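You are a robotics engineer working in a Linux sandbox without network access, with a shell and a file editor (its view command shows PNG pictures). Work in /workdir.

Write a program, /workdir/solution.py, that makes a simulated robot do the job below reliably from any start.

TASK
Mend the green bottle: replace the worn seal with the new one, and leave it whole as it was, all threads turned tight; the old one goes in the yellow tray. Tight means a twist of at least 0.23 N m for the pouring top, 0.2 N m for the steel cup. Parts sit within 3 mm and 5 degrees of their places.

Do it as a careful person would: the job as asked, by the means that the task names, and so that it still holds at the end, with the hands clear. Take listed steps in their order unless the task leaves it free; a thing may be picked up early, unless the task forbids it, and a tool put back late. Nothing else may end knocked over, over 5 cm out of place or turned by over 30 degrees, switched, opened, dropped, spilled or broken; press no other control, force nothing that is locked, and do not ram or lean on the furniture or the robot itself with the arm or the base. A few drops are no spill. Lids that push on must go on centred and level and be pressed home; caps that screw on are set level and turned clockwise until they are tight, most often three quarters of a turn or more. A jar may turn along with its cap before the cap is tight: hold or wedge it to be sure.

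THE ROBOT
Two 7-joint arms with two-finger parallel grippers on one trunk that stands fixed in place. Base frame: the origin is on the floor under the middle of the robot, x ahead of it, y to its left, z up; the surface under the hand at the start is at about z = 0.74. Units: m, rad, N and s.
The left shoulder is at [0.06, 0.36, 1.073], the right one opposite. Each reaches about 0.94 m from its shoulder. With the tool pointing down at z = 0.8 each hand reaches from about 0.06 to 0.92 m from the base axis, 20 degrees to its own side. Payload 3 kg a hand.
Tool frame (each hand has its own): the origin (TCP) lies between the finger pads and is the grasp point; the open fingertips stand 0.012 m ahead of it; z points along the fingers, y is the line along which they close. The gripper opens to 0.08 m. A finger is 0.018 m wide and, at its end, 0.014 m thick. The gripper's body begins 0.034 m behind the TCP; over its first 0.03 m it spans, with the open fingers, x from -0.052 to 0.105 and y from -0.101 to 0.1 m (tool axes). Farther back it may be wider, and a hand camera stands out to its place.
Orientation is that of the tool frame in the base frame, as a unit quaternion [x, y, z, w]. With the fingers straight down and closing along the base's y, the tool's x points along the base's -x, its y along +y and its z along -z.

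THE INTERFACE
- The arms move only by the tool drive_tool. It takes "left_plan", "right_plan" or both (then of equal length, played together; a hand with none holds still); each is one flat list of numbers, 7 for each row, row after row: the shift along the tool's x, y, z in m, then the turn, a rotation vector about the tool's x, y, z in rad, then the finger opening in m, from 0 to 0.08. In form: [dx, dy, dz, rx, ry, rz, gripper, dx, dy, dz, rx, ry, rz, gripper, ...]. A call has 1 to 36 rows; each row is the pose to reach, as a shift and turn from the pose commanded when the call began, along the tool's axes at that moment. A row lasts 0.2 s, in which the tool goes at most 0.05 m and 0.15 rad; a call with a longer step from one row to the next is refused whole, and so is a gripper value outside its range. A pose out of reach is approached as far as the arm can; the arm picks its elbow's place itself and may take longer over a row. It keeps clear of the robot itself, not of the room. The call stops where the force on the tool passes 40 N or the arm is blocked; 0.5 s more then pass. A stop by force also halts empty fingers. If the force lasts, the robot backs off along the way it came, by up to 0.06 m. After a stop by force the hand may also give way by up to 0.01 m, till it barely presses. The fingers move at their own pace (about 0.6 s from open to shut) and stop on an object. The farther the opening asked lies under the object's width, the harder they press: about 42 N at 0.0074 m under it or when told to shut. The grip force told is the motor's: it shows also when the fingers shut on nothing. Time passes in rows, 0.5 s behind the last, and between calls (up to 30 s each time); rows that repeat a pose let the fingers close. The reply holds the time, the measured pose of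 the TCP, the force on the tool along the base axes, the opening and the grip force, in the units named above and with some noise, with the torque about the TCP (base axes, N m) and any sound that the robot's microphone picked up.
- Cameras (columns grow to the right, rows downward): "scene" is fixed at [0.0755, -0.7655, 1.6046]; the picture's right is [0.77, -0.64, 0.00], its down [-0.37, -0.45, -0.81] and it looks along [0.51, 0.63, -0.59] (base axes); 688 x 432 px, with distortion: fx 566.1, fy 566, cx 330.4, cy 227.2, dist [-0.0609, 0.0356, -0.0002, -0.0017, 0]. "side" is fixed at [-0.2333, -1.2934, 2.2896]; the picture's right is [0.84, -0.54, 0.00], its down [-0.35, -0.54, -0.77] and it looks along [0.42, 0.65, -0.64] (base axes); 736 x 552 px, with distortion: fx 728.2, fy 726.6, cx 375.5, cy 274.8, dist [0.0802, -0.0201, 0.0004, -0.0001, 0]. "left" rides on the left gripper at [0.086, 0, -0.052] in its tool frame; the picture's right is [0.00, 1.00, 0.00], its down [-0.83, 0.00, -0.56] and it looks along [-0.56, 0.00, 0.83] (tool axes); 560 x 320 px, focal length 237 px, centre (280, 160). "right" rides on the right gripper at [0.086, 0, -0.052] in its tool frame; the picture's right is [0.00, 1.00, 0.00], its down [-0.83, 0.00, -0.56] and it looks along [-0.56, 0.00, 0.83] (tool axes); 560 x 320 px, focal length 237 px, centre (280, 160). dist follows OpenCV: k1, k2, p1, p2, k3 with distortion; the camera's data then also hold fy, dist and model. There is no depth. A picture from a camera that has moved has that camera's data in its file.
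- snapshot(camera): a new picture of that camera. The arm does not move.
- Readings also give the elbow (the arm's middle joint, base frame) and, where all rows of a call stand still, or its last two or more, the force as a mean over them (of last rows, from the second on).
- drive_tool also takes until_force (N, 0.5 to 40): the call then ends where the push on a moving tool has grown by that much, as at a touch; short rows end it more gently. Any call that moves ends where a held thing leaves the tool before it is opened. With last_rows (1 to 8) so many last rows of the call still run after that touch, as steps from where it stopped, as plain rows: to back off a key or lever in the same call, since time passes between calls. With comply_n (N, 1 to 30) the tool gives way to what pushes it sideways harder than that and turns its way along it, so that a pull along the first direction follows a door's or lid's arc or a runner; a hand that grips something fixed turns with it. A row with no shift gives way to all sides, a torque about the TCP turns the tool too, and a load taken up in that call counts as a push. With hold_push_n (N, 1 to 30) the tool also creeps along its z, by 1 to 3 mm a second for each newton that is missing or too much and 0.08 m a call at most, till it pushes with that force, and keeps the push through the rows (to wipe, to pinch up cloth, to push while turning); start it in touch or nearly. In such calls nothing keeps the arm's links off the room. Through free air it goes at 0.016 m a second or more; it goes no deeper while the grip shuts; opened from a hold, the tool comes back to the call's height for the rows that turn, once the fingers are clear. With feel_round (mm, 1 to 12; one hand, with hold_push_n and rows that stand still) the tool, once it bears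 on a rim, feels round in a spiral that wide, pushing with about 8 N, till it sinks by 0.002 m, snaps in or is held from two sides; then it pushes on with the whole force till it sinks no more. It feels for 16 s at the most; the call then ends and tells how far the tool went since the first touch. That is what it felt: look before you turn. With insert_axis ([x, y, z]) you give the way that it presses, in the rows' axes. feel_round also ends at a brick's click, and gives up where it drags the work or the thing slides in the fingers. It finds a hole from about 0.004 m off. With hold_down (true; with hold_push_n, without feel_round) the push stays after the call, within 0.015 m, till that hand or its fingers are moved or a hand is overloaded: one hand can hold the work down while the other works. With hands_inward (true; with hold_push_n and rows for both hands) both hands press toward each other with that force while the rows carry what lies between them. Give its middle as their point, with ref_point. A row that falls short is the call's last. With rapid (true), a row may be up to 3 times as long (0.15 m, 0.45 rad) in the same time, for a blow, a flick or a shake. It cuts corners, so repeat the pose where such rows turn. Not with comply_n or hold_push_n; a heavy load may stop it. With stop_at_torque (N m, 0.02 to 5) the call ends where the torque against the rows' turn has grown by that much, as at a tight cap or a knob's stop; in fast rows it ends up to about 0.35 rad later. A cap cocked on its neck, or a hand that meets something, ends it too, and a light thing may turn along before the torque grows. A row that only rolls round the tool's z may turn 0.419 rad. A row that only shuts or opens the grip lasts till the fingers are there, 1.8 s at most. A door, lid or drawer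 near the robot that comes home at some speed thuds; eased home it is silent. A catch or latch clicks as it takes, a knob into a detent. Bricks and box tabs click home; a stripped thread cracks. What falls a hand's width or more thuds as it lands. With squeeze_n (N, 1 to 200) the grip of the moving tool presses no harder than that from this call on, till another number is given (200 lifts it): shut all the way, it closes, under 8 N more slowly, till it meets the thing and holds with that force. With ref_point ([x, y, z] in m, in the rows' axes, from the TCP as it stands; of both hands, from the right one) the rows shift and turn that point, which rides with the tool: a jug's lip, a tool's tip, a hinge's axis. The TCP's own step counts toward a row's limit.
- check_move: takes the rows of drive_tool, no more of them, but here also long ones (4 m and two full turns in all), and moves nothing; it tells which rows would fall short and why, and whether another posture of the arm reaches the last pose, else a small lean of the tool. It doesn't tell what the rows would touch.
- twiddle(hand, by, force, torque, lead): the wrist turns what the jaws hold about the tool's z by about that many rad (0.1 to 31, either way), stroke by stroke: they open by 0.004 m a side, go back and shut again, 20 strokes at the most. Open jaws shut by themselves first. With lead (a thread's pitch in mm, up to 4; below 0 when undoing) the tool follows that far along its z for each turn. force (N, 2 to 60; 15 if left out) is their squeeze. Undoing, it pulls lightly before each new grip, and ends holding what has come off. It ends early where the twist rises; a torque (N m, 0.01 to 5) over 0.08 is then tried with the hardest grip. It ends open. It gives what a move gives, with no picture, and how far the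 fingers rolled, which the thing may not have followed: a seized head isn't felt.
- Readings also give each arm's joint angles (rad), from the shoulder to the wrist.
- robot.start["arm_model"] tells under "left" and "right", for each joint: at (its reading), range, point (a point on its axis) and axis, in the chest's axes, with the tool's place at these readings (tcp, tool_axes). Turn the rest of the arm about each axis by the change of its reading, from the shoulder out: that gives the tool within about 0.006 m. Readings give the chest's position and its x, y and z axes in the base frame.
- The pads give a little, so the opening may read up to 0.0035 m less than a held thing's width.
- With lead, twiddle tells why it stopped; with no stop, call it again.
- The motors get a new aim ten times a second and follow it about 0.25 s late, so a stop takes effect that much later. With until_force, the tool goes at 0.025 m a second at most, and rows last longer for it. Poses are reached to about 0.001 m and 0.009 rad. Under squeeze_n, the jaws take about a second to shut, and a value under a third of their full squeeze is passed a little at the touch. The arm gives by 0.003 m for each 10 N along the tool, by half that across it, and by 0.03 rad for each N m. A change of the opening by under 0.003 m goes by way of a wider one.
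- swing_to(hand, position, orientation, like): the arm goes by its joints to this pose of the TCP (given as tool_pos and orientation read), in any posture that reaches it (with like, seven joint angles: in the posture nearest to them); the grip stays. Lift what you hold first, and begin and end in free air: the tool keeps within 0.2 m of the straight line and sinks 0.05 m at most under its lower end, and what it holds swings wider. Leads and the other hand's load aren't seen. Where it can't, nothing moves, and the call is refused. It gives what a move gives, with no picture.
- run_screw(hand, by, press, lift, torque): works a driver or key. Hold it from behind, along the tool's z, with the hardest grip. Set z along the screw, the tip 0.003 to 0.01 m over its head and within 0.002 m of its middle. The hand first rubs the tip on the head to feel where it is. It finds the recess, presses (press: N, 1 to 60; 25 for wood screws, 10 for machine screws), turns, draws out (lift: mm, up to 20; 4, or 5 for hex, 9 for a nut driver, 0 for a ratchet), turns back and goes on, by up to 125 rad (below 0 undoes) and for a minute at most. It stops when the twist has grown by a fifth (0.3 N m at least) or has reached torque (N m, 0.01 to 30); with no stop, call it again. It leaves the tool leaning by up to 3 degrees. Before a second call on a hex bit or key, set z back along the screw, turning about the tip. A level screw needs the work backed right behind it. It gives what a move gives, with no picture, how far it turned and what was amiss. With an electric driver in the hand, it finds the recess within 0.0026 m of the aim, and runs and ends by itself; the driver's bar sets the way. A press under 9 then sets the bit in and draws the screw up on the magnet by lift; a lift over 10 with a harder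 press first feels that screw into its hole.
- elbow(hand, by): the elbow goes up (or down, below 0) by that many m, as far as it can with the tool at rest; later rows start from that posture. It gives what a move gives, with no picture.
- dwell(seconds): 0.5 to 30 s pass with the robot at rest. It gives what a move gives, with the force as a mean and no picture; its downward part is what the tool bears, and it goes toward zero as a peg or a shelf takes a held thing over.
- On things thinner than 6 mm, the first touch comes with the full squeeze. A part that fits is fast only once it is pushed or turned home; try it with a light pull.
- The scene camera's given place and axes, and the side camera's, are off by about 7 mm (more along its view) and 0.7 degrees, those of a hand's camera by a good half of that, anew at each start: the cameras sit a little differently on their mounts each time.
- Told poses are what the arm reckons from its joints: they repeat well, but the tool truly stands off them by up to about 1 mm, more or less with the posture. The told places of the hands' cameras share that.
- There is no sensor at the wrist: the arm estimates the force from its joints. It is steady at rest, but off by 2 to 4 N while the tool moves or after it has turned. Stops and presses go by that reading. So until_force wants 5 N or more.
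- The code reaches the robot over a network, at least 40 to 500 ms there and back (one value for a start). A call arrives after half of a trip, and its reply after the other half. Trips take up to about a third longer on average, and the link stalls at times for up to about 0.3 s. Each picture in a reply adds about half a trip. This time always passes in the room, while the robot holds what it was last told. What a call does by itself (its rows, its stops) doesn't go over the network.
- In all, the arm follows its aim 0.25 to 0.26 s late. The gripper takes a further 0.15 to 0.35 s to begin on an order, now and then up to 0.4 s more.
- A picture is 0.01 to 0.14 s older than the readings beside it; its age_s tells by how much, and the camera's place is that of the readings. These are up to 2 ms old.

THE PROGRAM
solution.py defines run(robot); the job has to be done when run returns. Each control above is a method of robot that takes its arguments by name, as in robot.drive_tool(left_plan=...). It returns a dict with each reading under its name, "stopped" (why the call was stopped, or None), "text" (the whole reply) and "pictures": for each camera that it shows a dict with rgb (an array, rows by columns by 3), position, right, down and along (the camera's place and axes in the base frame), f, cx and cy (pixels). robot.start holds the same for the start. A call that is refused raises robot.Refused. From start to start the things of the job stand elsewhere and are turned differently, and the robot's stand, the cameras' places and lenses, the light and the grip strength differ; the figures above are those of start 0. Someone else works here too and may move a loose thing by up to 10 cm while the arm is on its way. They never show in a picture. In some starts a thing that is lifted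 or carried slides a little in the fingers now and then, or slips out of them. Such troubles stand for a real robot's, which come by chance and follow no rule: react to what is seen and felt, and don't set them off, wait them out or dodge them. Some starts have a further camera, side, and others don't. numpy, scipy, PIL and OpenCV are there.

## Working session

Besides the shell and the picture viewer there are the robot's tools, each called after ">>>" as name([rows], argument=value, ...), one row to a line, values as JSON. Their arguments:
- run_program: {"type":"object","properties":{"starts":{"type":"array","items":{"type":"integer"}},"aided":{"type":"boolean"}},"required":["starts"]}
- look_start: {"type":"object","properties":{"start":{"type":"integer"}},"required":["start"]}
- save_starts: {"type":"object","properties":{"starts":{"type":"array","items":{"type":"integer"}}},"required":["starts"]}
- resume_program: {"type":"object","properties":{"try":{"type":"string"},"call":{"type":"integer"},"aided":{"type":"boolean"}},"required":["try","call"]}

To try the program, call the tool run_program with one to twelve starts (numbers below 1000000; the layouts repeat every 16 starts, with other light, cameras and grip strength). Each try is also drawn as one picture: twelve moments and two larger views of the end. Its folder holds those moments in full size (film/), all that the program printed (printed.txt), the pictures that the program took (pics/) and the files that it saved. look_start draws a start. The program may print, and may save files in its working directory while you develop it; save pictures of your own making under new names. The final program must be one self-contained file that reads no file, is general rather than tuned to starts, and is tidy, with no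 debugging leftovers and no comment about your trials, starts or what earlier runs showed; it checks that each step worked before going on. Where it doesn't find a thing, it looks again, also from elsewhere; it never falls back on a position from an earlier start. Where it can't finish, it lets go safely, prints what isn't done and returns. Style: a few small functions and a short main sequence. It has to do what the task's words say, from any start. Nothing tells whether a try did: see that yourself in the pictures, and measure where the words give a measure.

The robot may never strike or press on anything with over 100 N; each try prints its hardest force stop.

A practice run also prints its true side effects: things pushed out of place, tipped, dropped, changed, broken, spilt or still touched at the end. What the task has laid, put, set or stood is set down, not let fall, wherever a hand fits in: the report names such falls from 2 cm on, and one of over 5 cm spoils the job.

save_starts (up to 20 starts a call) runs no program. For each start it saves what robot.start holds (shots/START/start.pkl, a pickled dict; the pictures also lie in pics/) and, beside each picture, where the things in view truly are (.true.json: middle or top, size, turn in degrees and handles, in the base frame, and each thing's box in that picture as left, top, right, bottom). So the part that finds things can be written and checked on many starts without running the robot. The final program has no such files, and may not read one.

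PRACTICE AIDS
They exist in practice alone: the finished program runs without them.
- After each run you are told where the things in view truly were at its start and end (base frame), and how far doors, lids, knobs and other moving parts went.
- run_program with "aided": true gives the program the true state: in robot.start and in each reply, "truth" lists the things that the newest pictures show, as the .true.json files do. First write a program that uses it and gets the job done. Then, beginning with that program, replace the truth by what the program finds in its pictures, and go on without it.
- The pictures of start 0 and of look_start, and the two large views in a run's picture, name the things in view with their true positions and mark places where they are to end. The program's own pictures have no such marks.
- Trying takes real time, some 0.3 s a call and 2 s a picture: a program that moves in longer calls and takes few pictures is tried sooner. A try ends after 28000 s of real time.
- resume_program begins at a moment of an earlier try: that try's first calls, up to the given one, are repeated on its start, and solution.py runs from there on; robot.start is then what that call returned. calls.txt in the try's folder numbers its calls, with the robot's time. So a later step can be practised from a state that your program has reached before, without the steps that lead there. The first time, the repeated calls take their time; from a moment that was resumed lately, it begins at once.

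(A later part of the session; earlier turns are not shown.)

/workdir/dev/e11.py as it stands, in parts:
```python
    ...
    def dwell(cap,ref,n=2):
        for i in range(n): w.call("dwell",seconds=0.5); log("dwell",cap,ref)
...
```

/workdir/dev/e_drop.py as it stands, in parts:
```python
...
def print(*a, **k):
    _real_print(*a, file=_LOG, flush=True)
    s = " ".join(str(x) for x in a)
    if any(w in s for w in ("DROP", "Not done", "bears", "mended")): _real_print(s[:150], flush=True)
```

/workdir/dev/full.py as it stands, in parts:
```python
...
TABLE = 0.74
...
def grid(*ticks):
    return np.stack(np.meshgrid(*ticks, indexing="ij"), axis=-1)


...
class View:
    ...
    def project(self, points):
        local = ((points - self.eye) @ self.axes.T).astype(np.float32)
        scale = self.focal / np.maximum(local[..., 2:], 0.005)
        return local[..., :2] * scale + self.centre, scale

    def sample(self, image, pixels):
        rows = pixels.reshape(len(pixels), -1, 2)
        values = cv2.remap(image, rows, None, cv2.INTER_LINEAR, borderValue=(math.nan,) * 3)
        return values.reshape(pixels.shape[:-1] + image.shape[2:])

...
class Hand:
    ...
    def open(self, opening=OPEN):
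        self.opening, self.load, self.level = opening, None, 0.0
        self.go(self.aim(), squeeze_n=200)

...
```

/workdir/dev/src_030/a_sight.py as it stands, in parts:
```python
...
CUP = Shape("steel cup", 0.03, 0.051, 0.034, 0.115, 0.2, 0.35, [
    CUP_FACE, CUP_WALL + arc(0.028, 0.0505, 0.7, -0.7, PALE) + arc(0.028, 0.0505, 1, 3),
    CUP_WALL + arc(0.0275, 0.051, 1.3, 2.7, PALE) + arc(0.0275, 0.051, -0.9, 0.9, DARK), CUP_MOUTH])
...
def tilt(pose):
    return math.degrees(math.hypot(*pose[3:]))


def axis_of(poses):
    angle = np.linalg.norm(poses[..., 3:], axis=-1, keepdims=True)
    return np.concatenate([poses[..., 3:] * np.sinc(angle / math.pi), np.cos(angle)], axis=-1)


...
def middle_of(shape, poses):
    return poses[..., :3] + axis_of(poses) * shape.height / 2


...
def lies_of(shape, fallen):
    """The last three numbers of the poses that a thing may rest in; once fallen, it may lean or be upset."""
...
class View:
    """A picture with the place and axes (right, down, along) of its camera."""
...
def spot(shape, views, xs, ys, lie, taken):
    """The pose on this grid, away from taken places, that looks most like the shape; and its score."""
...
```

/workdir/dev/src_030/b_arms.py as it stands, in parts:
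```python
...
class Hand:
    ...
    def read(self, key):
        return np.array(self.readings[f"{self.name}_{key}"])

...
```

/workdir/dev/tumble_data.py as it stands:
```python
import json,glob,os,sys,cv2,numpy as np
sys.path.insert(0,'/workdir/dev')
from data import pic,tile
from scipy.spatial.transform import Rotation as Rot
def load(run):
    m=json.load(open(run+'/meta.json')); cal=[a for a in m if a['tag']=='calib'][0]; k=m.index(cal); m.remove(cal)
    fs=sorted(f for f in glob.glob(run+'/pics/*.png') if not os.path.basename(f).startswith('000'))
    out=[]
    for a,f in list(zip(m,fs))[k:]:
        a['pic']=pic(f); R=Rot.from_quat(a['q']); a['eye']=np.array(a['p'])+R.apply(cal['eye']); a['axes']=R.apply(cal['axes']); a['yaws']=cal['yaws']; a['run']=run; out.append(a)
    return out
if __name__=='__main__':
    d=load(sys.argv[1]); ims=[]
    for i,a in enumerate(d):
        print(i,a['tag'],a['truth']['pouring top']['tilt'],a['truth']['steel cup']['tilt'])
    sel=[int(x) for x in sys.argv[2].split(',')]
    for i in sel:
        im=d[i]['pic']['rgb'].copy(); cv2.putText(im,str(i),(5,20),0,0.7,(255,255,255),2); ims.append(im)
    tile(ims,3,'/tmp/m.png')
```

View /workdir/runs/030_start129/film.png

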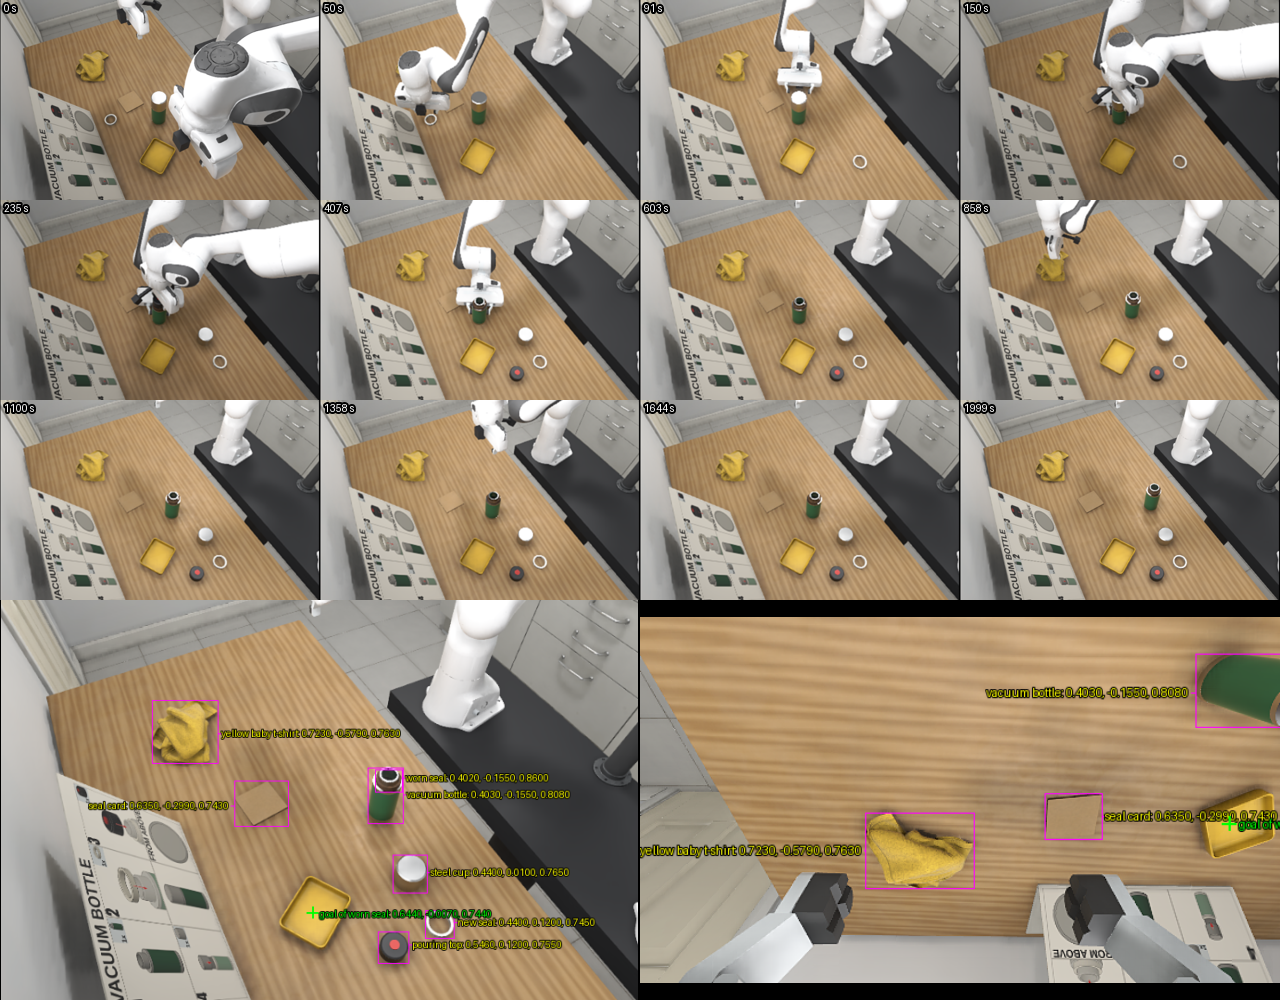

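```bash
cd /workdir && sed -n 160,192p runs/030_start129/calls.txt; cat dev/hooks.py; cat dev/quiet.py; python - <<'E'
from PIL import Image
ims=[Image.open(f'/workdir/runs/030_start129/pics/{n}_left.png').convert('RGB') for n in ('076','128','173','178')]
W=Image.new('RGB',(1120,640))
for i,m in enumerate(ims): W.paste(m,((i%2)*560,(i//2)*320))
W.save('/workdir/dev/m129.png')
E
```

```text
160 288.1 s drive_tool
161 289.4 s dwell
162 289.7 s snapshot
163 293.6 s drive_tool
164 310.7 s drive_tool
165 312.5 s drive_tool
166 314.1 s drive_tool
167 315.9 s drive_tool
168 318.7 s swing_to
169 320.9 s drive_tool
170 322.6 s drive_tool
171 325.2 s drive_tool
172 326.5 s dwell
173 326.8 s snapshot
174 328.9 s drive_tool
175 330.2 s dwell
176 330.4 s snapshot
177 332.6 s drive_tool
178 333.9 s dwell
179 334.1 s snapshot
180 337.3 s drive_tool
181 339.8 s drive_tool
182 342.4 s drive_tool
183 343.6 s dwell
184 343.9 s snapshot
185 346.0 s drive_tool
186 347.3 s dwell
187 347.6 s snapshot
188 349.8 s drive_tool
189 351.1 s dwell
190 351.4 s snapshot
191 354.5 s drive_tool
192 385.9 s drive_tool


# ================================================================ dev logging (not in the final program)
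import json, sys, time, functools
np.set_printoptions(precision=4, suppress=True, linewidth=170)
_TR, _META, _ST = {}, [], {}
_TN = {"bottle": "vacuum bottle", "neck": "vacuum bottle"}
_HALF = {"new seal": 0.005, "worn seal": 0.005, "pouring top": 0.015, "steel cup": 0.0255, "bottle": 0.0685, "neck": 0.0685 - 0.115}
def _t(): return "%6.1f" % _ST["bench"].worker.readings["time_s"]
def _true(shape):
    t = _TR.get(_TN.get(shape.name, shape.name))
    return None if not t or not t.get("centre") else (np.array(t["centre"]) - _HALF[shape.name] * UP, t.get("tilt"), t.get("yaw"))
def _err(shape, pose):
    t = _true(shape)
    return "" if t is None else "err %s tilt %.1f/%s" % (((pose[:3] - t[0]) * 1e3).round(1), tilt(pose), t[1])
_call = Hand.call
def call(self, control, **a):
    s = _call(self, control, **a); b = _ST["bench"]; r = self.readings
    loads = [_TN.get(h.load.name, h.load.name) for h in (b.worker, b.holder) if h.load]
    for th in r.pop("truth", None) or []:
        n, p = th["name"], th.get("centre")
        if n in _TR and p and _TR[n].get("centre") and n not in loads and np.linalg.norm(np.array(p) - _TR[n]["centre"]) > 0.005:
            print(_t(), "      ** moved", n, _TR[n]["centre"], "->", p, "tilt", th.get("tilt"))
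        _TR[n] = th
    if self.load and _true(self.load) is not None:
        t = _true(self.load); here = self.aim(); rel = turn_of(here).inv().apply(t[0] - here[:3]); old = _ST.get(self.name)
        if old is None or old[2] is not self.load or np.linalg.norm(rel - old[0]) > 0.002 or abs(t[1] - old[1]) > 1:
            print(_t(), "      ++ in hand", self.load.name, (rel * 1e3).round(1), "tilt", t[1], "at", here[:3]); _ST[self.name] = rel, t[1], self.load
    extra = [l.split("; the commanded")[0].replace("the force on the tool changed by as much as was asked", "FORCE")[:200] for l in r["text"].split("\n") if l and not l.startswith(("time_s", "left", "right", "chest", "hardest press", "stops so far"))] if control != "snapshot" else []
    if extra: print(_t(), "      >>", self.name, extra, "F", self.read("ft_force"), "p", self.read("tool_pos"))
    if control == "snapshot":
        f = sys._getframe(); names = []
        while f: names.append(f.f_code.co_name); f = f.f_back
        _META.append(dict(tag="/".join(n for n in names[1:12] if n not in ("call", "shoot", "look", "w", "persist", "run", "_run"))[:60], hand=self.name, t=r["time_s"], p=list(self.read("tool_pos")), q=list(self.read("orientation")), w=float(self.read("grip_width")), truth={k: {x: v.get(x) for x in ("centre", "yaw", "tilt")} for k, v in _TR.items()}))
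        json.dump(_META, open("meta.json", "w"))
    return s
Hand.call = call
def _wrap(name, show, owner=None):
    f = getattr(owner, name) if owner else globals()[name]
    def w(*a, **k):
        out = f(*a, **k); msg = show(out, *a)
        if msg: print(_t(), "   ", name, msg, flush=True)
        return out
    setattr(owner, name, w) if owner else globals().__setitem__(name, w)
_deg = lambda aim: None if aim is None else (np.degrees(aim[[3, 5]]).round(0).tolist())
_wrap("measure", lambda o, sh, *a: "%s %s like %.2f %s" % (sh.name, o[0][:3], o[1], _err(sh, o[0])))
_wrap("spot", lambda o, sh, v, *a: len(v) > 1 and o[1] > 0.33 and "%s %s score %.2f %s" % (sh.name, o[0][:2], o[1], _err(sh, o[0])))
_wrap("find_tray", lambda o, v: "%s true %s" % (None if o is None else o.mean(0)[:2], (_TR.get("scrap tray") or {}).get("top")))
_wrap("see_load", lambda o, h: "%s hang %.1f tilt %.1f %s" % (h.load.name, (h.aim()[2] - o[2]) * 1e3, tilt(o), _err(h.load, o)), Hand)
_wrap("grip", lambda o, h, sh, sq: (not o or sys._getframe(2).f_code.co_name != "regrip") and "%s %s %s w %.4f f %.1f" % (h.name, sh.name, o, h.read("grip_width"), h.read("grip_force")), Hand)
_wrap("best_grip", lambda o, b, h, p, pose, *a: "%s %s %s cost %.2f lean,yaw %s" % (h.name, p.name, pose[:2], o[0], _deg(o[1])))
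_wrap("choose_azimuth", lambda o, b, p: "%.0f (bearing %.0f)" % (math.degrees(o), math.degrees(b.holder.bearing(p))))
_wrap("slide_bottle", lambda o, b, p: "%s" % p[:2])
def _lowered(o, h, pose, place, clear):
    t, bt = _true(h.load), _true(BOTTLE)
    return "%s off %s F %s" % (h.load.name, ((h.aim() - o)[:3] * 1e3).round(1), h.read("ft_force")) + ("" if t is None else " true %s tilt %s to bottle %s" % (t[0], t[1], ((t[0] - bt[0])[:2] * 1e3).round(1)))
_wrap("lower", _lowered)
def _state(b, cap):
    t, bt = _true(cap), _true(BOTTLE)
    return "wound %.0f Tz %.2f %.2f F %s" % (math.degrees(b.fitted[cap]), b.worker.read("wrist_torque")[2], b.holder.read("wrist_torque")[2], b.worker.read("ft_force")) + ("" if t is None else " true z %.4f yaw %s tilt %s bottle z %.4f yaw %s" % (t[0][2], t[2], t[1], bt[0][2], bt[2]))
_wrap("screw", lambda o, b, cap, ang: ("%s %s" % (o, _state(b, cap))) if abs(ang) > 0.2 else _ST.setdefault("nips", []).append(round(b.holder.aim()[5] * 1e3)))
_wrap("nip", lambda o, b, cap: "%.2f %s %s" % (o, [round(b.holder.aim()[5] * 1e3) - v for v in _ST.pop("nips")], _state(b, cap)))
_persist = persist
def persist(bench, step, *parts):
    _ST["bench"] = bench; print(_t(), "STEP", step.__name__, [p.name for p in parts], "cpu %.0f" % time.process_time(), flush=True)
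    return _persist(bench, step, *parts)

_real_print, _LOG = print, open("log.txt", "w")
def print(*a, **k):
    _real_print(*a, file=_LOG, flush=True)
    s = " ".join(str(x) for x in a)
    if any(w in s for w in ("DROP", "RESULT", "Not done", "bears", "mended")): _real_print(s[:150], flush=True)
```

View /workdir/dev/m129.png

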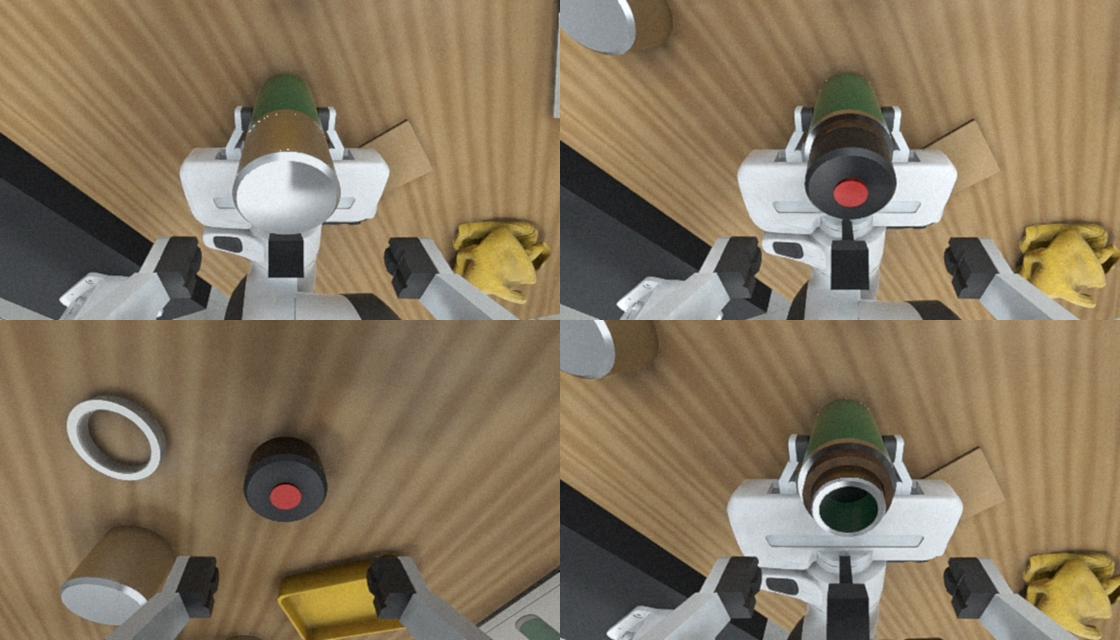

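View /workdir/runs/030_start131/film.png

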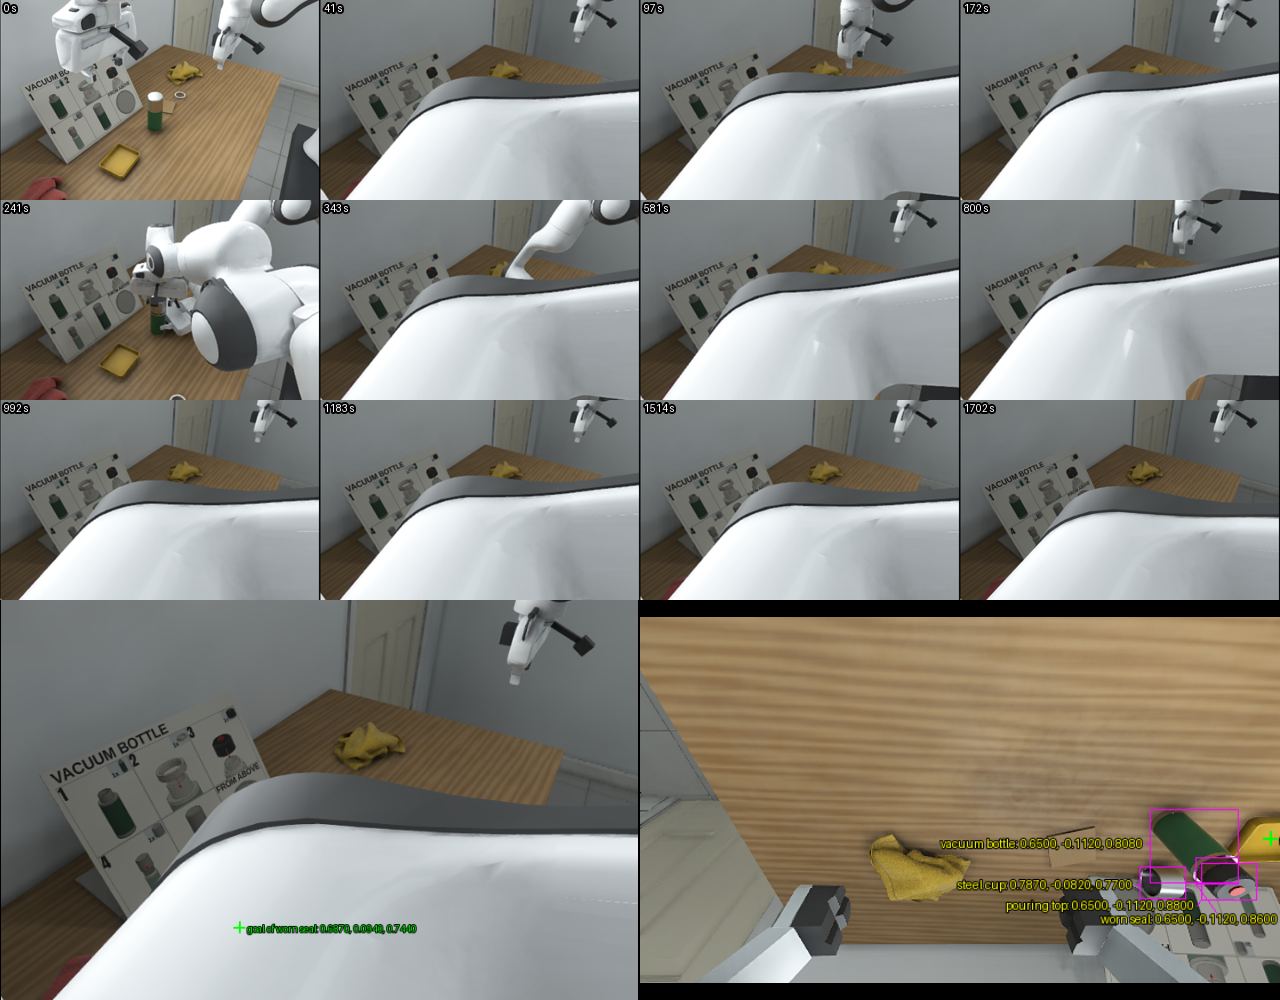

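```bash
cd /workdir && python - <<'E'
import os
for r in ('129','131','127'):
    d=f'runs/030_start{r}'
    calls=[l.split() for l in open(d+'/calls.txt')]
    snaps=[c for c in calls if c[-1]=='snapshot']
    pics=sorted(p for p in os.listdir(d+'/pics') if p.endswith('.png') and not p.startswith('000'))
    print(r,len(snaps),len(pics)); print([(c[0],c[1],p[:-4]) for c,p in zip(snaps,pics)][:60])
E
sed -n 140,162p runs/030_start129/calls.txt; ls dev
```

```text
129 163 163
[('5', '7.0', '006_left'), ('8', '10.7', '009_left'), ('11', '14.4', '013_left'), ('16', '24.3', '020_right'), ('19', '28.0', '023_right'), ('22', '31.8', '027_right'), ('29', '51.5', '037_right'), ('32', '54.8', '040_right'), ('38', '67.7', '048_right'), ('44', '76.8', '055_right'), ('51', '91.8', '065_right'), ('54', '95.6', '068_right'), ('60', '106.9', '076_left'), ('93', '169.5', '117_left'), ('99', '179.0', '124_left'), ('103', '185.1', '128_left'), ('136', '247.5', '166_left'), ('142', '257.2', '173_left'), ('146', '264.1', '178_left'), ('156', '282.5', '189_left'), ('159', '286.0', '192_left'), ('162', '289.7', '195_left'), ('173', '326.8', '207_left'), ('176', '330.4', '211_left'), ('179', '334.1', '214_left'), ('184', '343.9', '219_right'), ('187', '347.6', '223_right'), ('190', '351.4', '226_right'), ('200', '399.0', '237_right'), ('203', '402.6', '240_right'), ('221', '430.8', '260_left'), ('224', '434.3', '263_left'), ('227', '438.0', '266_left'), ('232', '447.9', '271_right'), ('235', '451.6', '274_right'), ('238', '455.2', '278_right'), ('245', '497.8', '286_right'), ('254', '512.0', '295_left'), ('257', '516.2', '299_left'), ('260', '519.9', '302_left'), ('265', '530.3', '307_right'), ('268', '534.0', '310_right'), ('271', '537.8', '313_right'), ('278', '580.0', '321_left'), ('287',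 '593.1', '330_left'), ('290', '596.5', '333_left'), ('293', '600.4', '336_left'), ('298', '609.7', '342_right'), ('301', '613.2', '345_right'), ('304', '616.9', '348_right'), ('311', '660.6', '356_left'), ('320', '674.7', '365_left'), ('323', '678.2', '368_left'), ('326', '682.6', '371_left'), ('331', '691.9', '377_right'), ('334', '695.4', '380_right'), ('337', '699.3', '383_right'), ('347', '746.7', '394_right'), ('350', '750.5', '397_right'), ('364', '778.6', '412_left')]
131 144 144
[('5', '7.4', '006_left'), ('8', '10.6', '009_left'), ('11', '14.2', '013_left'), ('16', '24.0', '019_right'), ('19', '27.4', '023_right'), ('22', '30.9', '026_right'), ('29', '49.6', '036_right'), ('32', '52.4', '039_right'), ('45', '77.2', '055_left'), ('48', '80.7', '059_left'), ('51', '84.3', '062_left'), ('56', '94.7', '069_right'), ('59', '98.7', '073_right'), ('62', '102.9', '077_right'), ('69', '145.6', '086_left'), ('72', '148.7', '089_left'), ('78', '159.3', '096_left'), ('84', '168.2', '103_left'), ('91', '182.6', '112_right'), ('94', '186.3', '115_right'), ('101', '199.6', '123_left'), ('138', '267.9', '166_left'), ('150', '285.3', '179_right'), ('153', '288.9', '182_right'), ('159', '299.8', '189_left'), ('169', '317.7', '200_left'), ('172', '321.0', '203_left'), ('175', '324.5', '206_left'), ('186', '358.2', '218_left'), ('189', '361.6', '222_left'), ('192', '365.3', '225_left'), ('197', '375.0', '230_right'), ('200', '378.4', '233_right'), ('203', '382.0', '237_right'), ('210', '425.8', '245_left'), ('219', '443.0', '255_left'), ('222', '446.6', '258_left'), ('225', '450.2', '261_left'), ('230', '459.3', '266_right'), ('233', '462.7', '269_right'), ('236', '466.1', '273_right'), ('243', '507.1', '281_left'), ('252', '524.0', '290_left'), ('255', '527.4', '294_left'), ('258',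 '531.0', '297_left'), ('263', '540.1', '302_right'), ('266', '543.4', '305_right'), ('269', '547.0', '308_right'), ('279', '593.4', '319_right'), ('282', '596.9', '322_right'), ('300', '625.2', '341_left'), ('303', '628.7', '344_left'), ('306', '632.3', '347_left'), ('311', '640.7', '352_right'), ('314', '644.0', '355_right'), ('317', '647.6', '359_right'), ('324', '685.1', '367_left'), ('333', '701.6', '376_left'), ('336', '705.6', '379_left'), ('339', '709.9', '382_left')]
127 126 126
[('5', '6.3', '006_left'), ('8', '9.1', '009_left'), ('11', '12.2', '013_left'), ('16', '21.1', '019_right'), ('19', '23.9', '023_right'), ('22', '26.8', '026_right'), ('29', '44.6', '036_right'), ('32', '47.2', '039_right'), ('42', '63.0', '052_right'), ('45', '65.5', '055_right'), ('51', '78.2', '063_right'), ('57', '85.8', '070_right'), ('64', '100.0', '080_right'), ('67', '103.1', '083_right'), ('74', '117.4', '092_left'), ('107', '172.2', '131_left'), ('113', '180.2', '138_left'), ('117', '185.8', '143_left'), ('150', '240.4', '180_left'), ('156', '248.0', '187_left'), ('160', '253.7', '191_left'), ('174', '281.1', '207_left'), ('177', '285.4', '210_left'), ('183', '293.4', '217_left'), ('188', '300.8', '222_left'), ('191', '303.5', '225_left'), ('194', '306.6', '229_left'), ('199', '315.1', '234_right'), ('202', '318.1', '237_right'), ('205', '321.2', '240_right'), ('216', '337.0', '252_left'), ('219', '339.4', '255_left'), ('225', '350.4', '262_left'), ('228', '354.7', '265_left'), ('234', '362.7', '272_left'), ('239', '371.0', '277_left'), ('242', '373.8', '280_left'), ('245', '376.9', '283_left'), ('250', '385.3', '289_right'), ('253', '388.2', '292_right'), ('256', '391.3', '295_right'), ('267', '407.8', '307_left'), ('270', '410.2', '310_left'), ('276', '420.9', '316_left'), ('279',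 '425.1', '320_left'), ('285', '433.2', '326_left'), ('290', '440.7', '331_left'), ('293', '443.6', '334_left'), ('296', '446.7', '338_left'), ('301', '454.9', '343_right'), ('304', '457.9', '346_right'), ('307', '461.0', '349_right'), ('318', '477.6', '361_left'), ('321', '480.0', '364_left'), ('327', '491.4', '370_left'), ('330', '495.7', '373_left'), ('336', '503.5', '380_left'), ('341', '510.8', '385_left'), ('344', '513.7', '388_left'), ('347', '516.8', '391_left')]
140 255.6 s drive_tool
141 256.9 s dwell
142 257.2 s snapshot
143 259.4 s drive_tool
144 262.5 s drive_tool
145 263.8 s dwell
146 264.1 s snapshot
147 265.5 s drive_tool
148 266.5 s drive_tool
149 269.5 s drive_tool
150 271.5 s drive_tool
151 273.2 s drive_tool
152 274.9 s drive_tool
153 276.3 s drive_tool
154 280.9 s drive_tool
155 282.2 s dwell
156 282.5 s snapshot
157 284.4 s drive_tool
158 285.7 s dwell
159 286.0 s snapshot
160 288.1 s drive_tool
161 289.4 s dwell
162 289.7 s snapshot
aid.py
ba.py
ba_cup.pkl
ba_cup.py
ba_geo.py
ba_geo2.py
ba_pad.py
ba_pad2.py
cal.py
data.py
e1.py
e10.py
e11.py
e2.py
e3.py
e4.py
e5.py
e6.py
e7.py
e8.py
e9.py
e_drop.py
e_lean.py
e_neck.py
e_odd.py
e_retray.py
e_tumble.py
e_tumble2.py
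ev.sh
full.py
hooks.py
kin.py
lg.sh
lib0.py
m129.png
mont.py
mount.pkl
off.py
quiet.py
src_019
src_030
t1.py
t_anyway.py
t_anyway2.py
t_b.py
t_fore.py
t_m2.py
t_m3.py
t_m4.py
t_meas.py
t_odd.py
t_odd2.py
t_pad.py
t_plan.py
t_recheck.py
t_sb.py
t_sight.py
t_survey.py
t_tint.py
t_tsurvey.py
t_tumble.py
tumble_data.py
v1.py
vis.py
```

```bash
cd /workdir && cat > solution.py <<'E'
import numpy as np
def show(tag, r):
    print(tag, r["stopped"], r["time_s"], r["left_tool_pos"], "F", r["left_ft_force"], "w", r["left_grip_width"], "gf", r["left_grip_force"])
    print([l for l in r["text"].split("\n") if not l.startswith(("left","right","chest","time"))])
def run(robot):
    show("start", robot.start)
    r = robot.dwell(seconds=0.5); show("dwell", r)
    r = robot.snapshot(camera="left")
    print([(t["name"], t.get("centre")) for t in r.get("truth", [])])
    r = robot.drive_tool(left_plan=[0,0,0,0,0,0,0], squeeze_n=25); show("again", r)
E
```

```text
(no output)
```

>>> resume_program(try="030_start129", call=150, aided=true)

```text
start 129: the program ran to its end; ended at 274 s after 3 calls; force stops 0; side effects: tea flask is still touched; picture: runs/031_start129/film.png
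truly, at the start (base frame, m): vacuum bottle middle [0.563, -0.156, 0.808], turned -46.0 degrees; new seal middle [0.75, -0.247, 0.745], turned -149.0 degrees; steel cup middle [0.563, -0.156, 0.881], turned -46.0 degrees; scrap tray top [0.644, -0.007, 0.744], turned -146.0 degrees; seal card middle [0.635, -0.299, 0.743], turned -83.0 degrees; yellow tray middle [0.644, -0.007, 0.751], turned -146.0 degrees; yellow baby t-shirt middle [0.723, -0.579, 0.763], its own corners (two of the hem, then the upper outer ends) [[0.779, -0.628, 0.775], [0.627, -0.63, 0.742], [0.709, -0.484, 0.741], [0.798, -0.611, 0.767]], the middle of its top edge [0.79, -0.625, 0.742], 25% lying open; red baby t-shirt middle [0.723, 0.367, 0.76], its own corners (two of the hem, then the upper outer ends) [[0.679, 0.388, 0.741], [0.711, 0.385, 0.742], [0.661, 0.398, 0.743], [0.754, 0.313, 0.741]], the middle of its top edge [0.73, 0.436, 0.742], 28% lying open
truly, at the end (base frame, m): vacuum bottle middle [0.562, -0.155, 0.809], turned -42.0 degrees; new seal middle [0.44, 0.12, 0.745], turned -107.0 degrees; pouring top middle [0.546, 0.12, 0.755], turned -6.0 degrees; steel cup middle [0.44, 0.01, 0.765], turned -22.0 degrees; worn seal middle [0.563, -0.153, 0.861], turned -42.0 degrees; scrap tray top [0.644, -0.007, 0.744], turned -146.0 degrees; seal card middle [0.635, -0.299, 0.743], turned -83.0 degrees; yellow tray middle [0.644, -0.007, 0.751], turned -146.0 degrees; leaflet middle [0.915, -0.12, 0.873], turned -90.0 degrees
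start None 271.5 [0.5625, -0.155, 0.8685] F [-2.4, -1.9, -0.4] w 0.0585 gf 25.4
[]
dwell None 272.8 [0.5625, -0.155, 0.8685] F [-2.4, -1.7, -0.2] w 0.0585 gf 25.5
[]
[('vacuum bottle', [0.562, -0.155, 0.809]), ('new seal', [0.44, 0.12, 0.745]), ('steel cup', [0.44, 0.01, 0.765]), ('worn seal', [0.563, -0.153, 0.861]), ('scrap tray', None), ('seal card', [0.635, -0.299, 0.743]), ('yellow tray', [0.644, -0.007, 0.751]), ('leaflet', [0.915, -0.12, 0.873])]
again None 274.2 [0.5625, -0.155, 0.8685] F [-2.6, -1.5, -0.2] w 0.0585 gf 25.6
[]
```

```bash
cd /workdir && cp dev/full.py solution.py && python - <<'E'
from PIL import Image, ImageDraw
def mont(d,names,out,cols=2):
    W=Image.new('RGB',(560*cols,320*((len(names)+cols-1)//cols)))
    for i,n in enumerate(names):
        m=Image.open(f'/workdir/runs/{d}/pics/{n}.png').convert('RGB'); ImageDraw.Draw(m).text((3,3),n,fill=(255,0,0)); W.paste(m,((i%cols)*560,(i//cols)*320))
    W.save('/workdir/dev/'+out)
mont('030_start127',['207_left','262_left','316_left','370_left'],'m127.png')
mont('030_start131',['218_left','222_left','225_left','230_right','233_right','237_right','245_left','281_left','319_right'],'m131.png',3)
E
cat runs/030_start131/pics/222_left.json | head -c 600; cat dev/t_tsurvey.py | head -50
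```

```text
{"position": [0.3226, 0.2192, 1.1448], "right": [0.0027, 1.0, 0.0007], "down": [0.9026, -0.0028, 0.4305], "along": [0.4305, -0.0006, -0.9026], "f": 236.7, "cx": 280.0, "cy": 160.0, "age_s": 0.038}import sys,time,glob,json,os; sys.path.insert(0,'/workdir/dev')
import tumble_data, data
from multiprocessing import Pool
exec(open('/workdir/src/a_sight.py').read()); exec(open('/workdir/src/b_arms.py').read())
np.set_printoptions(precision=3,suppress=True,linewidth=170)
def first(run):
    m=[a for a in json.load(open(run+'/meta.json')) if a['tag']!='calib'][:6]
    fs=sorted(f for f in glob.glob(run+'/pics/*.png') if not os.path.basename(f).startswith('000'))[:6]; out=[]
    for a,f in zip(m,fs):
        R=Rotation.from_quat(a['q']); out.append(View(data.pic(f),np.array(a['p'])+R.apply(CAMERA_EYE),R.apply(CAMERA_AXES)))
    return out, m[-1]['truth']
def job(r):
    v0,t0=first('runs/021_start'+r); room,cl=map_table(v0); cl=cl[np.linalg.norm(cl[:,:2]-t0['vacuum bottle']['centre'][:2],axis=1)>0.045]
    tall=cl[cl[:,2]>TABLE+0.09]; print(r,'tall',len(tall),tall.min(0),tall.max(0),'near',(tall[:,0]<0.8).sum(),flush=True)
    d=[a for a in tumble_data.load('runs/021_start'+r) if a['tag'].startswith('look_round')]
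    for k in range(0,len(d),3):
        views=[View(a['pic'],a['eye'],a['axes']) for a in d[k:k+3]]; T={n:np.array(t['centre']) for n,t in d[k+2]['truth'].items() if n in('steel cup','pouring top','new seal','vacuum bottle') and t['centre']}
        for shape in (TOP,):
            xs, ys = np.arange(0.3, 1.0, 0.005), np.arange(-0.65, 0.65, 0.005)
            for absent in (0,1):
                if absent and k: continue
                t0=time.process_time()
                taken=[p for n,p in T.items() if n!=shape.name or absent]
                sp=[spot(shape,views,xs,ys,lie,taken) for lie in lies_of(shape,True)]
                p,s=max(sp,key=lambda f:f[1])
                print(r,k//3,shape.name,'true tilt',d[k+2]['truth'][shape.name]['tilt'],'ABSENT' if absent else '','score %.2f tilt %.0f'%(s,tilt(p)),p[:2],'err',((middle_of(shape,p)-T[shape.name])*1e3).round(0),'%.0fs'%(time.process_time()-t0),flush=True)
if __name__=='__main__':
    with Pool(2) as P: P.map(job,['101','107','104'],1)
```

View /workdir/dev/m127.png

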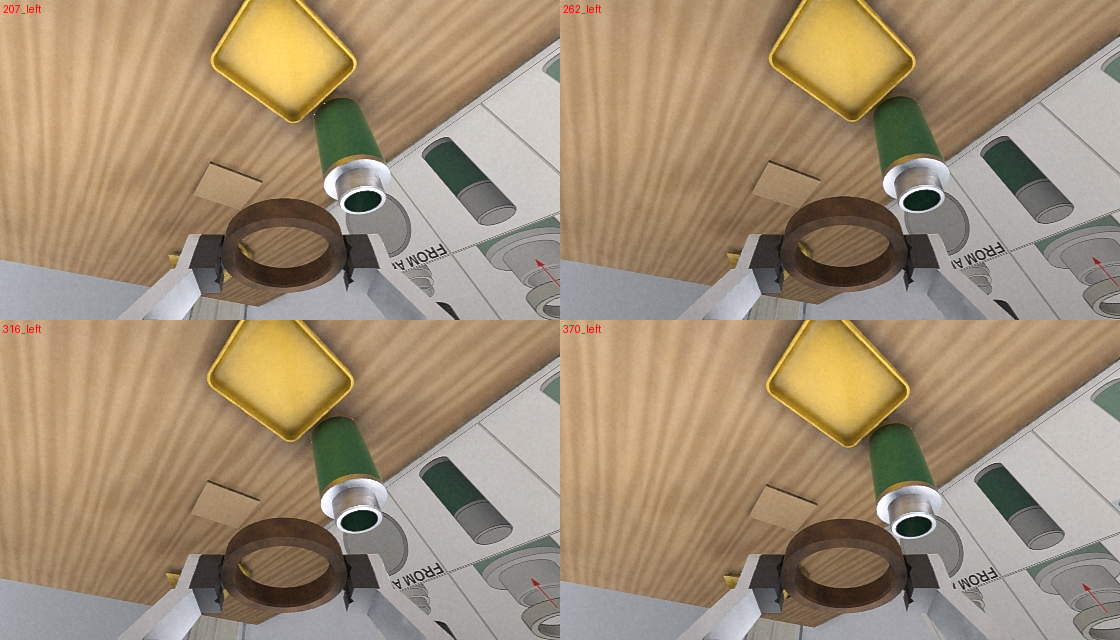

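View /workdir/dev/m131.png

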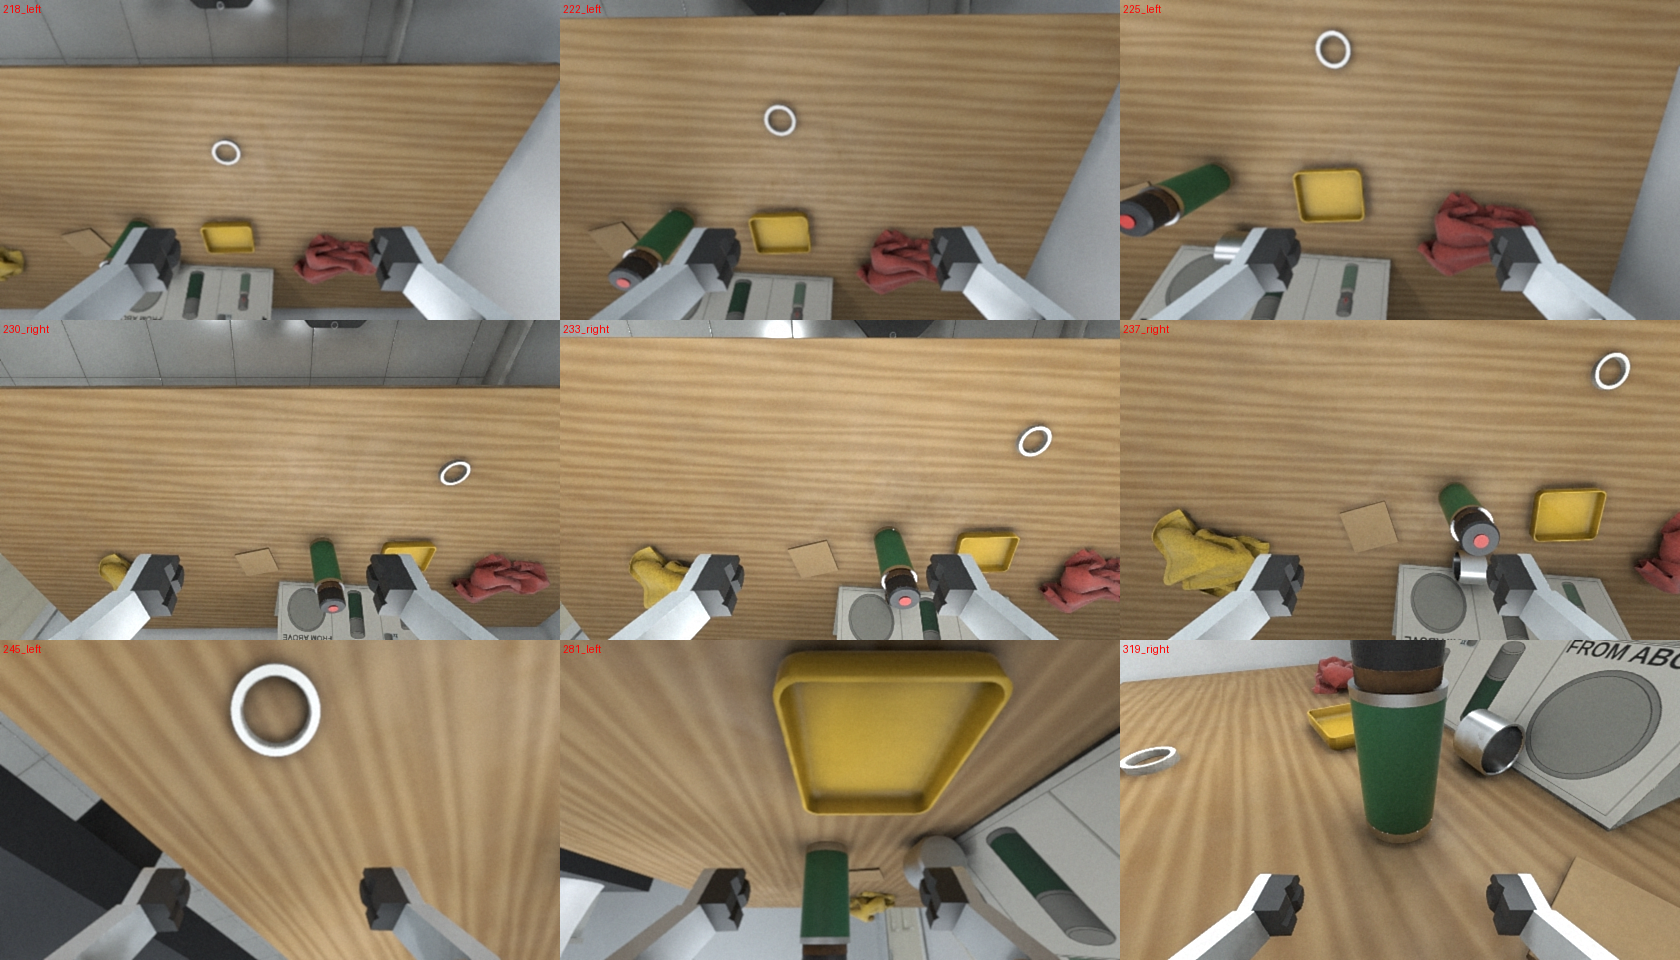

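```bash
cd /workdir && cat > dev/t_131.py <<'E'
import sys,time,glob,json,os; sys.path.insert(0,'/workdir/dev')
from PIL import Image
from multiprocessing import Pool
exec(open('/workdir/src/a_sight.py').read()); exec(open('/workdir/src/b_arms.py').read())
np.set_printoptions(precision=3,suppress=True,linewidth=170)
def load(run):
    out=[]
    for f in sorted(glob.glob(run+'/pics/*.json'),key=lambda f:int(os.path.basename(f).split('_')[0])):
        if os.path.basename(f).startswith('000'): continue
        j=json.load(open(f)); out.append((f[:-5],j))
    return out
def view(f,j):
    return View(dict(j,rgb=np.array(Image.open(f+'.png').convert('RGB'))),np.array(j['position']),np.array([j['right'],j['down'],j['along']]))
def surveys(run):
    L=load(run); S=[];cur=[]
    for f,j in L:
        if j['position'][2]>1.12: cur.append((f,j))
        else:
            if cur: S.append(cur)
            cur=[]
        if len(cur)==6: S.append(cur); cur=[]
    return S
def job(s):
    views=[view(*a) for a in s]
    xs, ys = np.arange(0.3, 1.0, 0.005), np.arange(-0.65, 0.65, 0.005)
    taken=[(0.65,-0.112),(0.44,0.12)]
    sp=[spot(CUP,views,xs,ys,lie,taken) for lie in lies_of(CUP,True)]
    p,sc=max(sp,key=lambda f:f[1])
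    xs, ys = np.arange(0.76, 0.82, 0.005), np.arange(-0.13, -0.03, 0.005)
    sp=[spot(CUP,views,xs,ys,lie,taken) for lie in lies_of(CUP,True)]
    q,sq=max(sp,key=lambda f:f[1])
    each=[spot(CUP,[v],xs,ys,q[2:],taken)[1] for v in views]
    print(os.path.basename(s[0][0]),len(s),np.array(s[0][1]['position'])[:2],'best %.2f'%sc,middle_of(CUP,p),'tilt %.0f'%tilt(p),'| true %.2f'%sq,middle_of(CUP,q),axis_of(q),np.array(each).round(2),flush=True)
if __name__=='__main__':
    S=surveys('runs/030_start131')[2:]
    print(len(S))
    with Pool(2) as P: P.map(job,[s for s in S if len(s)==6][:12:1],1)
E
nproc; time timeout 500 python dev/t_131.py
```

```text
2
17
200_left 6 [0.195 0.219] best 0.44 [0.665 0.086 0.77 ] tilt 90 | true 0.27 [ 0.762 -0.067  0.77 ] [-0.5   -0.866  0.   ] [0.1  0.15 0.27 0.1  0.15 0.27]
255_left 6 [0.193 0.219] best 0.46 [0.42  0.075 0.765] tilt 0 | true 0.22 [ 0.762 -0.062  0.77 ] [-0.5   -0.866  0.   ] [0.1  0.19 0.27 0.12 0.18 0.2 ]
290_left 6 [0.195 0.221] best 0.46 [0.42  0.075 0.765] tilt 0 | true 0.22 [ 0.762 -0.062  0.77 ] [-0.5   -0.866  0.   ] [0.11 0.16 0.27 0.16 0.17 0.19]
341_left 6 [0.294 0.319] best 0.37 [ 0.67  -0.035  0.765] tilt 0 | true 0.30 [ 0.78  -0.09   0.765] [0. 0. 1.] [0.17 0.21 0.29 0.11 0.16 0.32]
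376_left 6 [0.296 0.321] best 0.38 [0.665 0.095 0.765] tilt 0 | true 0.29 [ 0.78  -0.09   0.765] [0. 0. 1.] [0.16 0.2  0.29 0.12 0.15 0.31]
411_left 6 [0.293 0.318] best 0.38 [0.665 0.095 0.765] tilt 0 | true 0.29 [ 0.78  -0.09   0.766] [ 0.  0. -1.] [0.18 0.23 0.29 0.13 0.17 0.3 ]
446_left 6 [0.293 0.099] best 0.45 [0.66 0.09 0.77] tilt 90 | true 0.33 [ 0.78  -0.085  0.766] [ 0.  0. -1.] [0.19 0.21 0.31 0.15 0.24 0.35]
481_left 6 [0.295 0.1  ] best 0.45 [0.66 0.09 0.77] tilt 90 | true 0.32 [ 0.78  -0.085  0.766] [ 0.  0. -1.] [0.2  0.21 0.31 0.16 0.23 0.34]
541_left 6 [0.295 0.198] best 0.42 [0.43  0.08  0.765] tilt 0 | true 0.31 [ 0.78  -0.09   0.766] [ 0.  0. -1.] [0.07 0.26 0.31 0.21 0.18 0.3 ]
575_left 6 [0.294 0.201] best 0.41 [0.43  0.08  0.765] tilt 0 | true 0.31 [ 0.78  -0.09   0.765] [0. 0. 1.] [0.08 0.23 0.31 0.2  0.18 0.31]
609_left 6 [0.294 0.2  ] best 0.42 [0.43  0.08  0.765] tilt 0 | true 0.31 [ 0.78  -0.09   0.765] [0. 0. 1.] [0.09 0.22 0.31 0.19 0.18 0.32]
643_left 6 [0.194 0.22 ] best 0.47 [0.42  0.075 0.765] tilt 0 | true 0.23 [ 0.757 -0.093  0.77 ] [-0.5    0.866  0.   ] [0.09 0.06 0.14 0.12 0.3  0.15]
real	2m51.473s
user	5m29.807s
sys	0m0.508s
```

```bash
cd /workdir && cat > dev/t_change.py <<'E'
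import sys; sys.path.insert(0,'/workdir/dev')
exec(open('/workdir/dev/t_131.py').read().split('def job')[0])
def change(view, before, pts):
    then=min(before,key=lambda b:np.linalg.norm(b.eye-view.eye))
    d=np.nan_to_num(view.sample(view.logs,view.project(pts)[0])-then.sample(then.logs,then.project(pts)[0]))
    d=d-cv2.GaussianBlur(d,(0,0),12)
    return cv2.GaussianBlur(np.linalg.norm(cv2.GaussianBlur(d,(0,0),1),axis=-1),(0,0),2.5)
run=sys.argv[1]; S=surveys(run); ref=[view(*a) for a in S[0]]
print([(os.path.basename(s[0][0]),len(s)) for s in S])
rows=[]
for k in map(int,sys.argv[2:]):
    V=[view(*a) for a in S[k]]
    pts=grid(np.arange(0.3,1.0,0.005),np.arange(-0.65,0.65,0.005),[TABLE+0.025])[:,:,0]
    C=np.array([change(v,ref,pts) for v in V])
    best=np.sort(C,axis=0)[-2:].mean(0)
    rows.append(np.hstack([c for c in C]+[best]))
cv2.imwrite('dev/chg.png',np.clip(np.vstack(rows)*400,0,255).astype(np.uint8))
E
python dev/t_change.py runs/030_start131 1 2 5 8 10
```

```text
[('006_left', 6), ('055_left', 6), ('200_left', 6), ('230_right', 3), ('255_left', 6), ('290_left', 6), ('341_left', 6), ('376_left', 6), ('411_left', 6), ('446_left', 6), ('481_left', 6), ('541_left', 6), ('575_left', 6), ('609_left', 6), ('643_left', 6), ('692_left', 6), ('726_left', 6), ('760_left', 6), ('794_left', 6)]
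```

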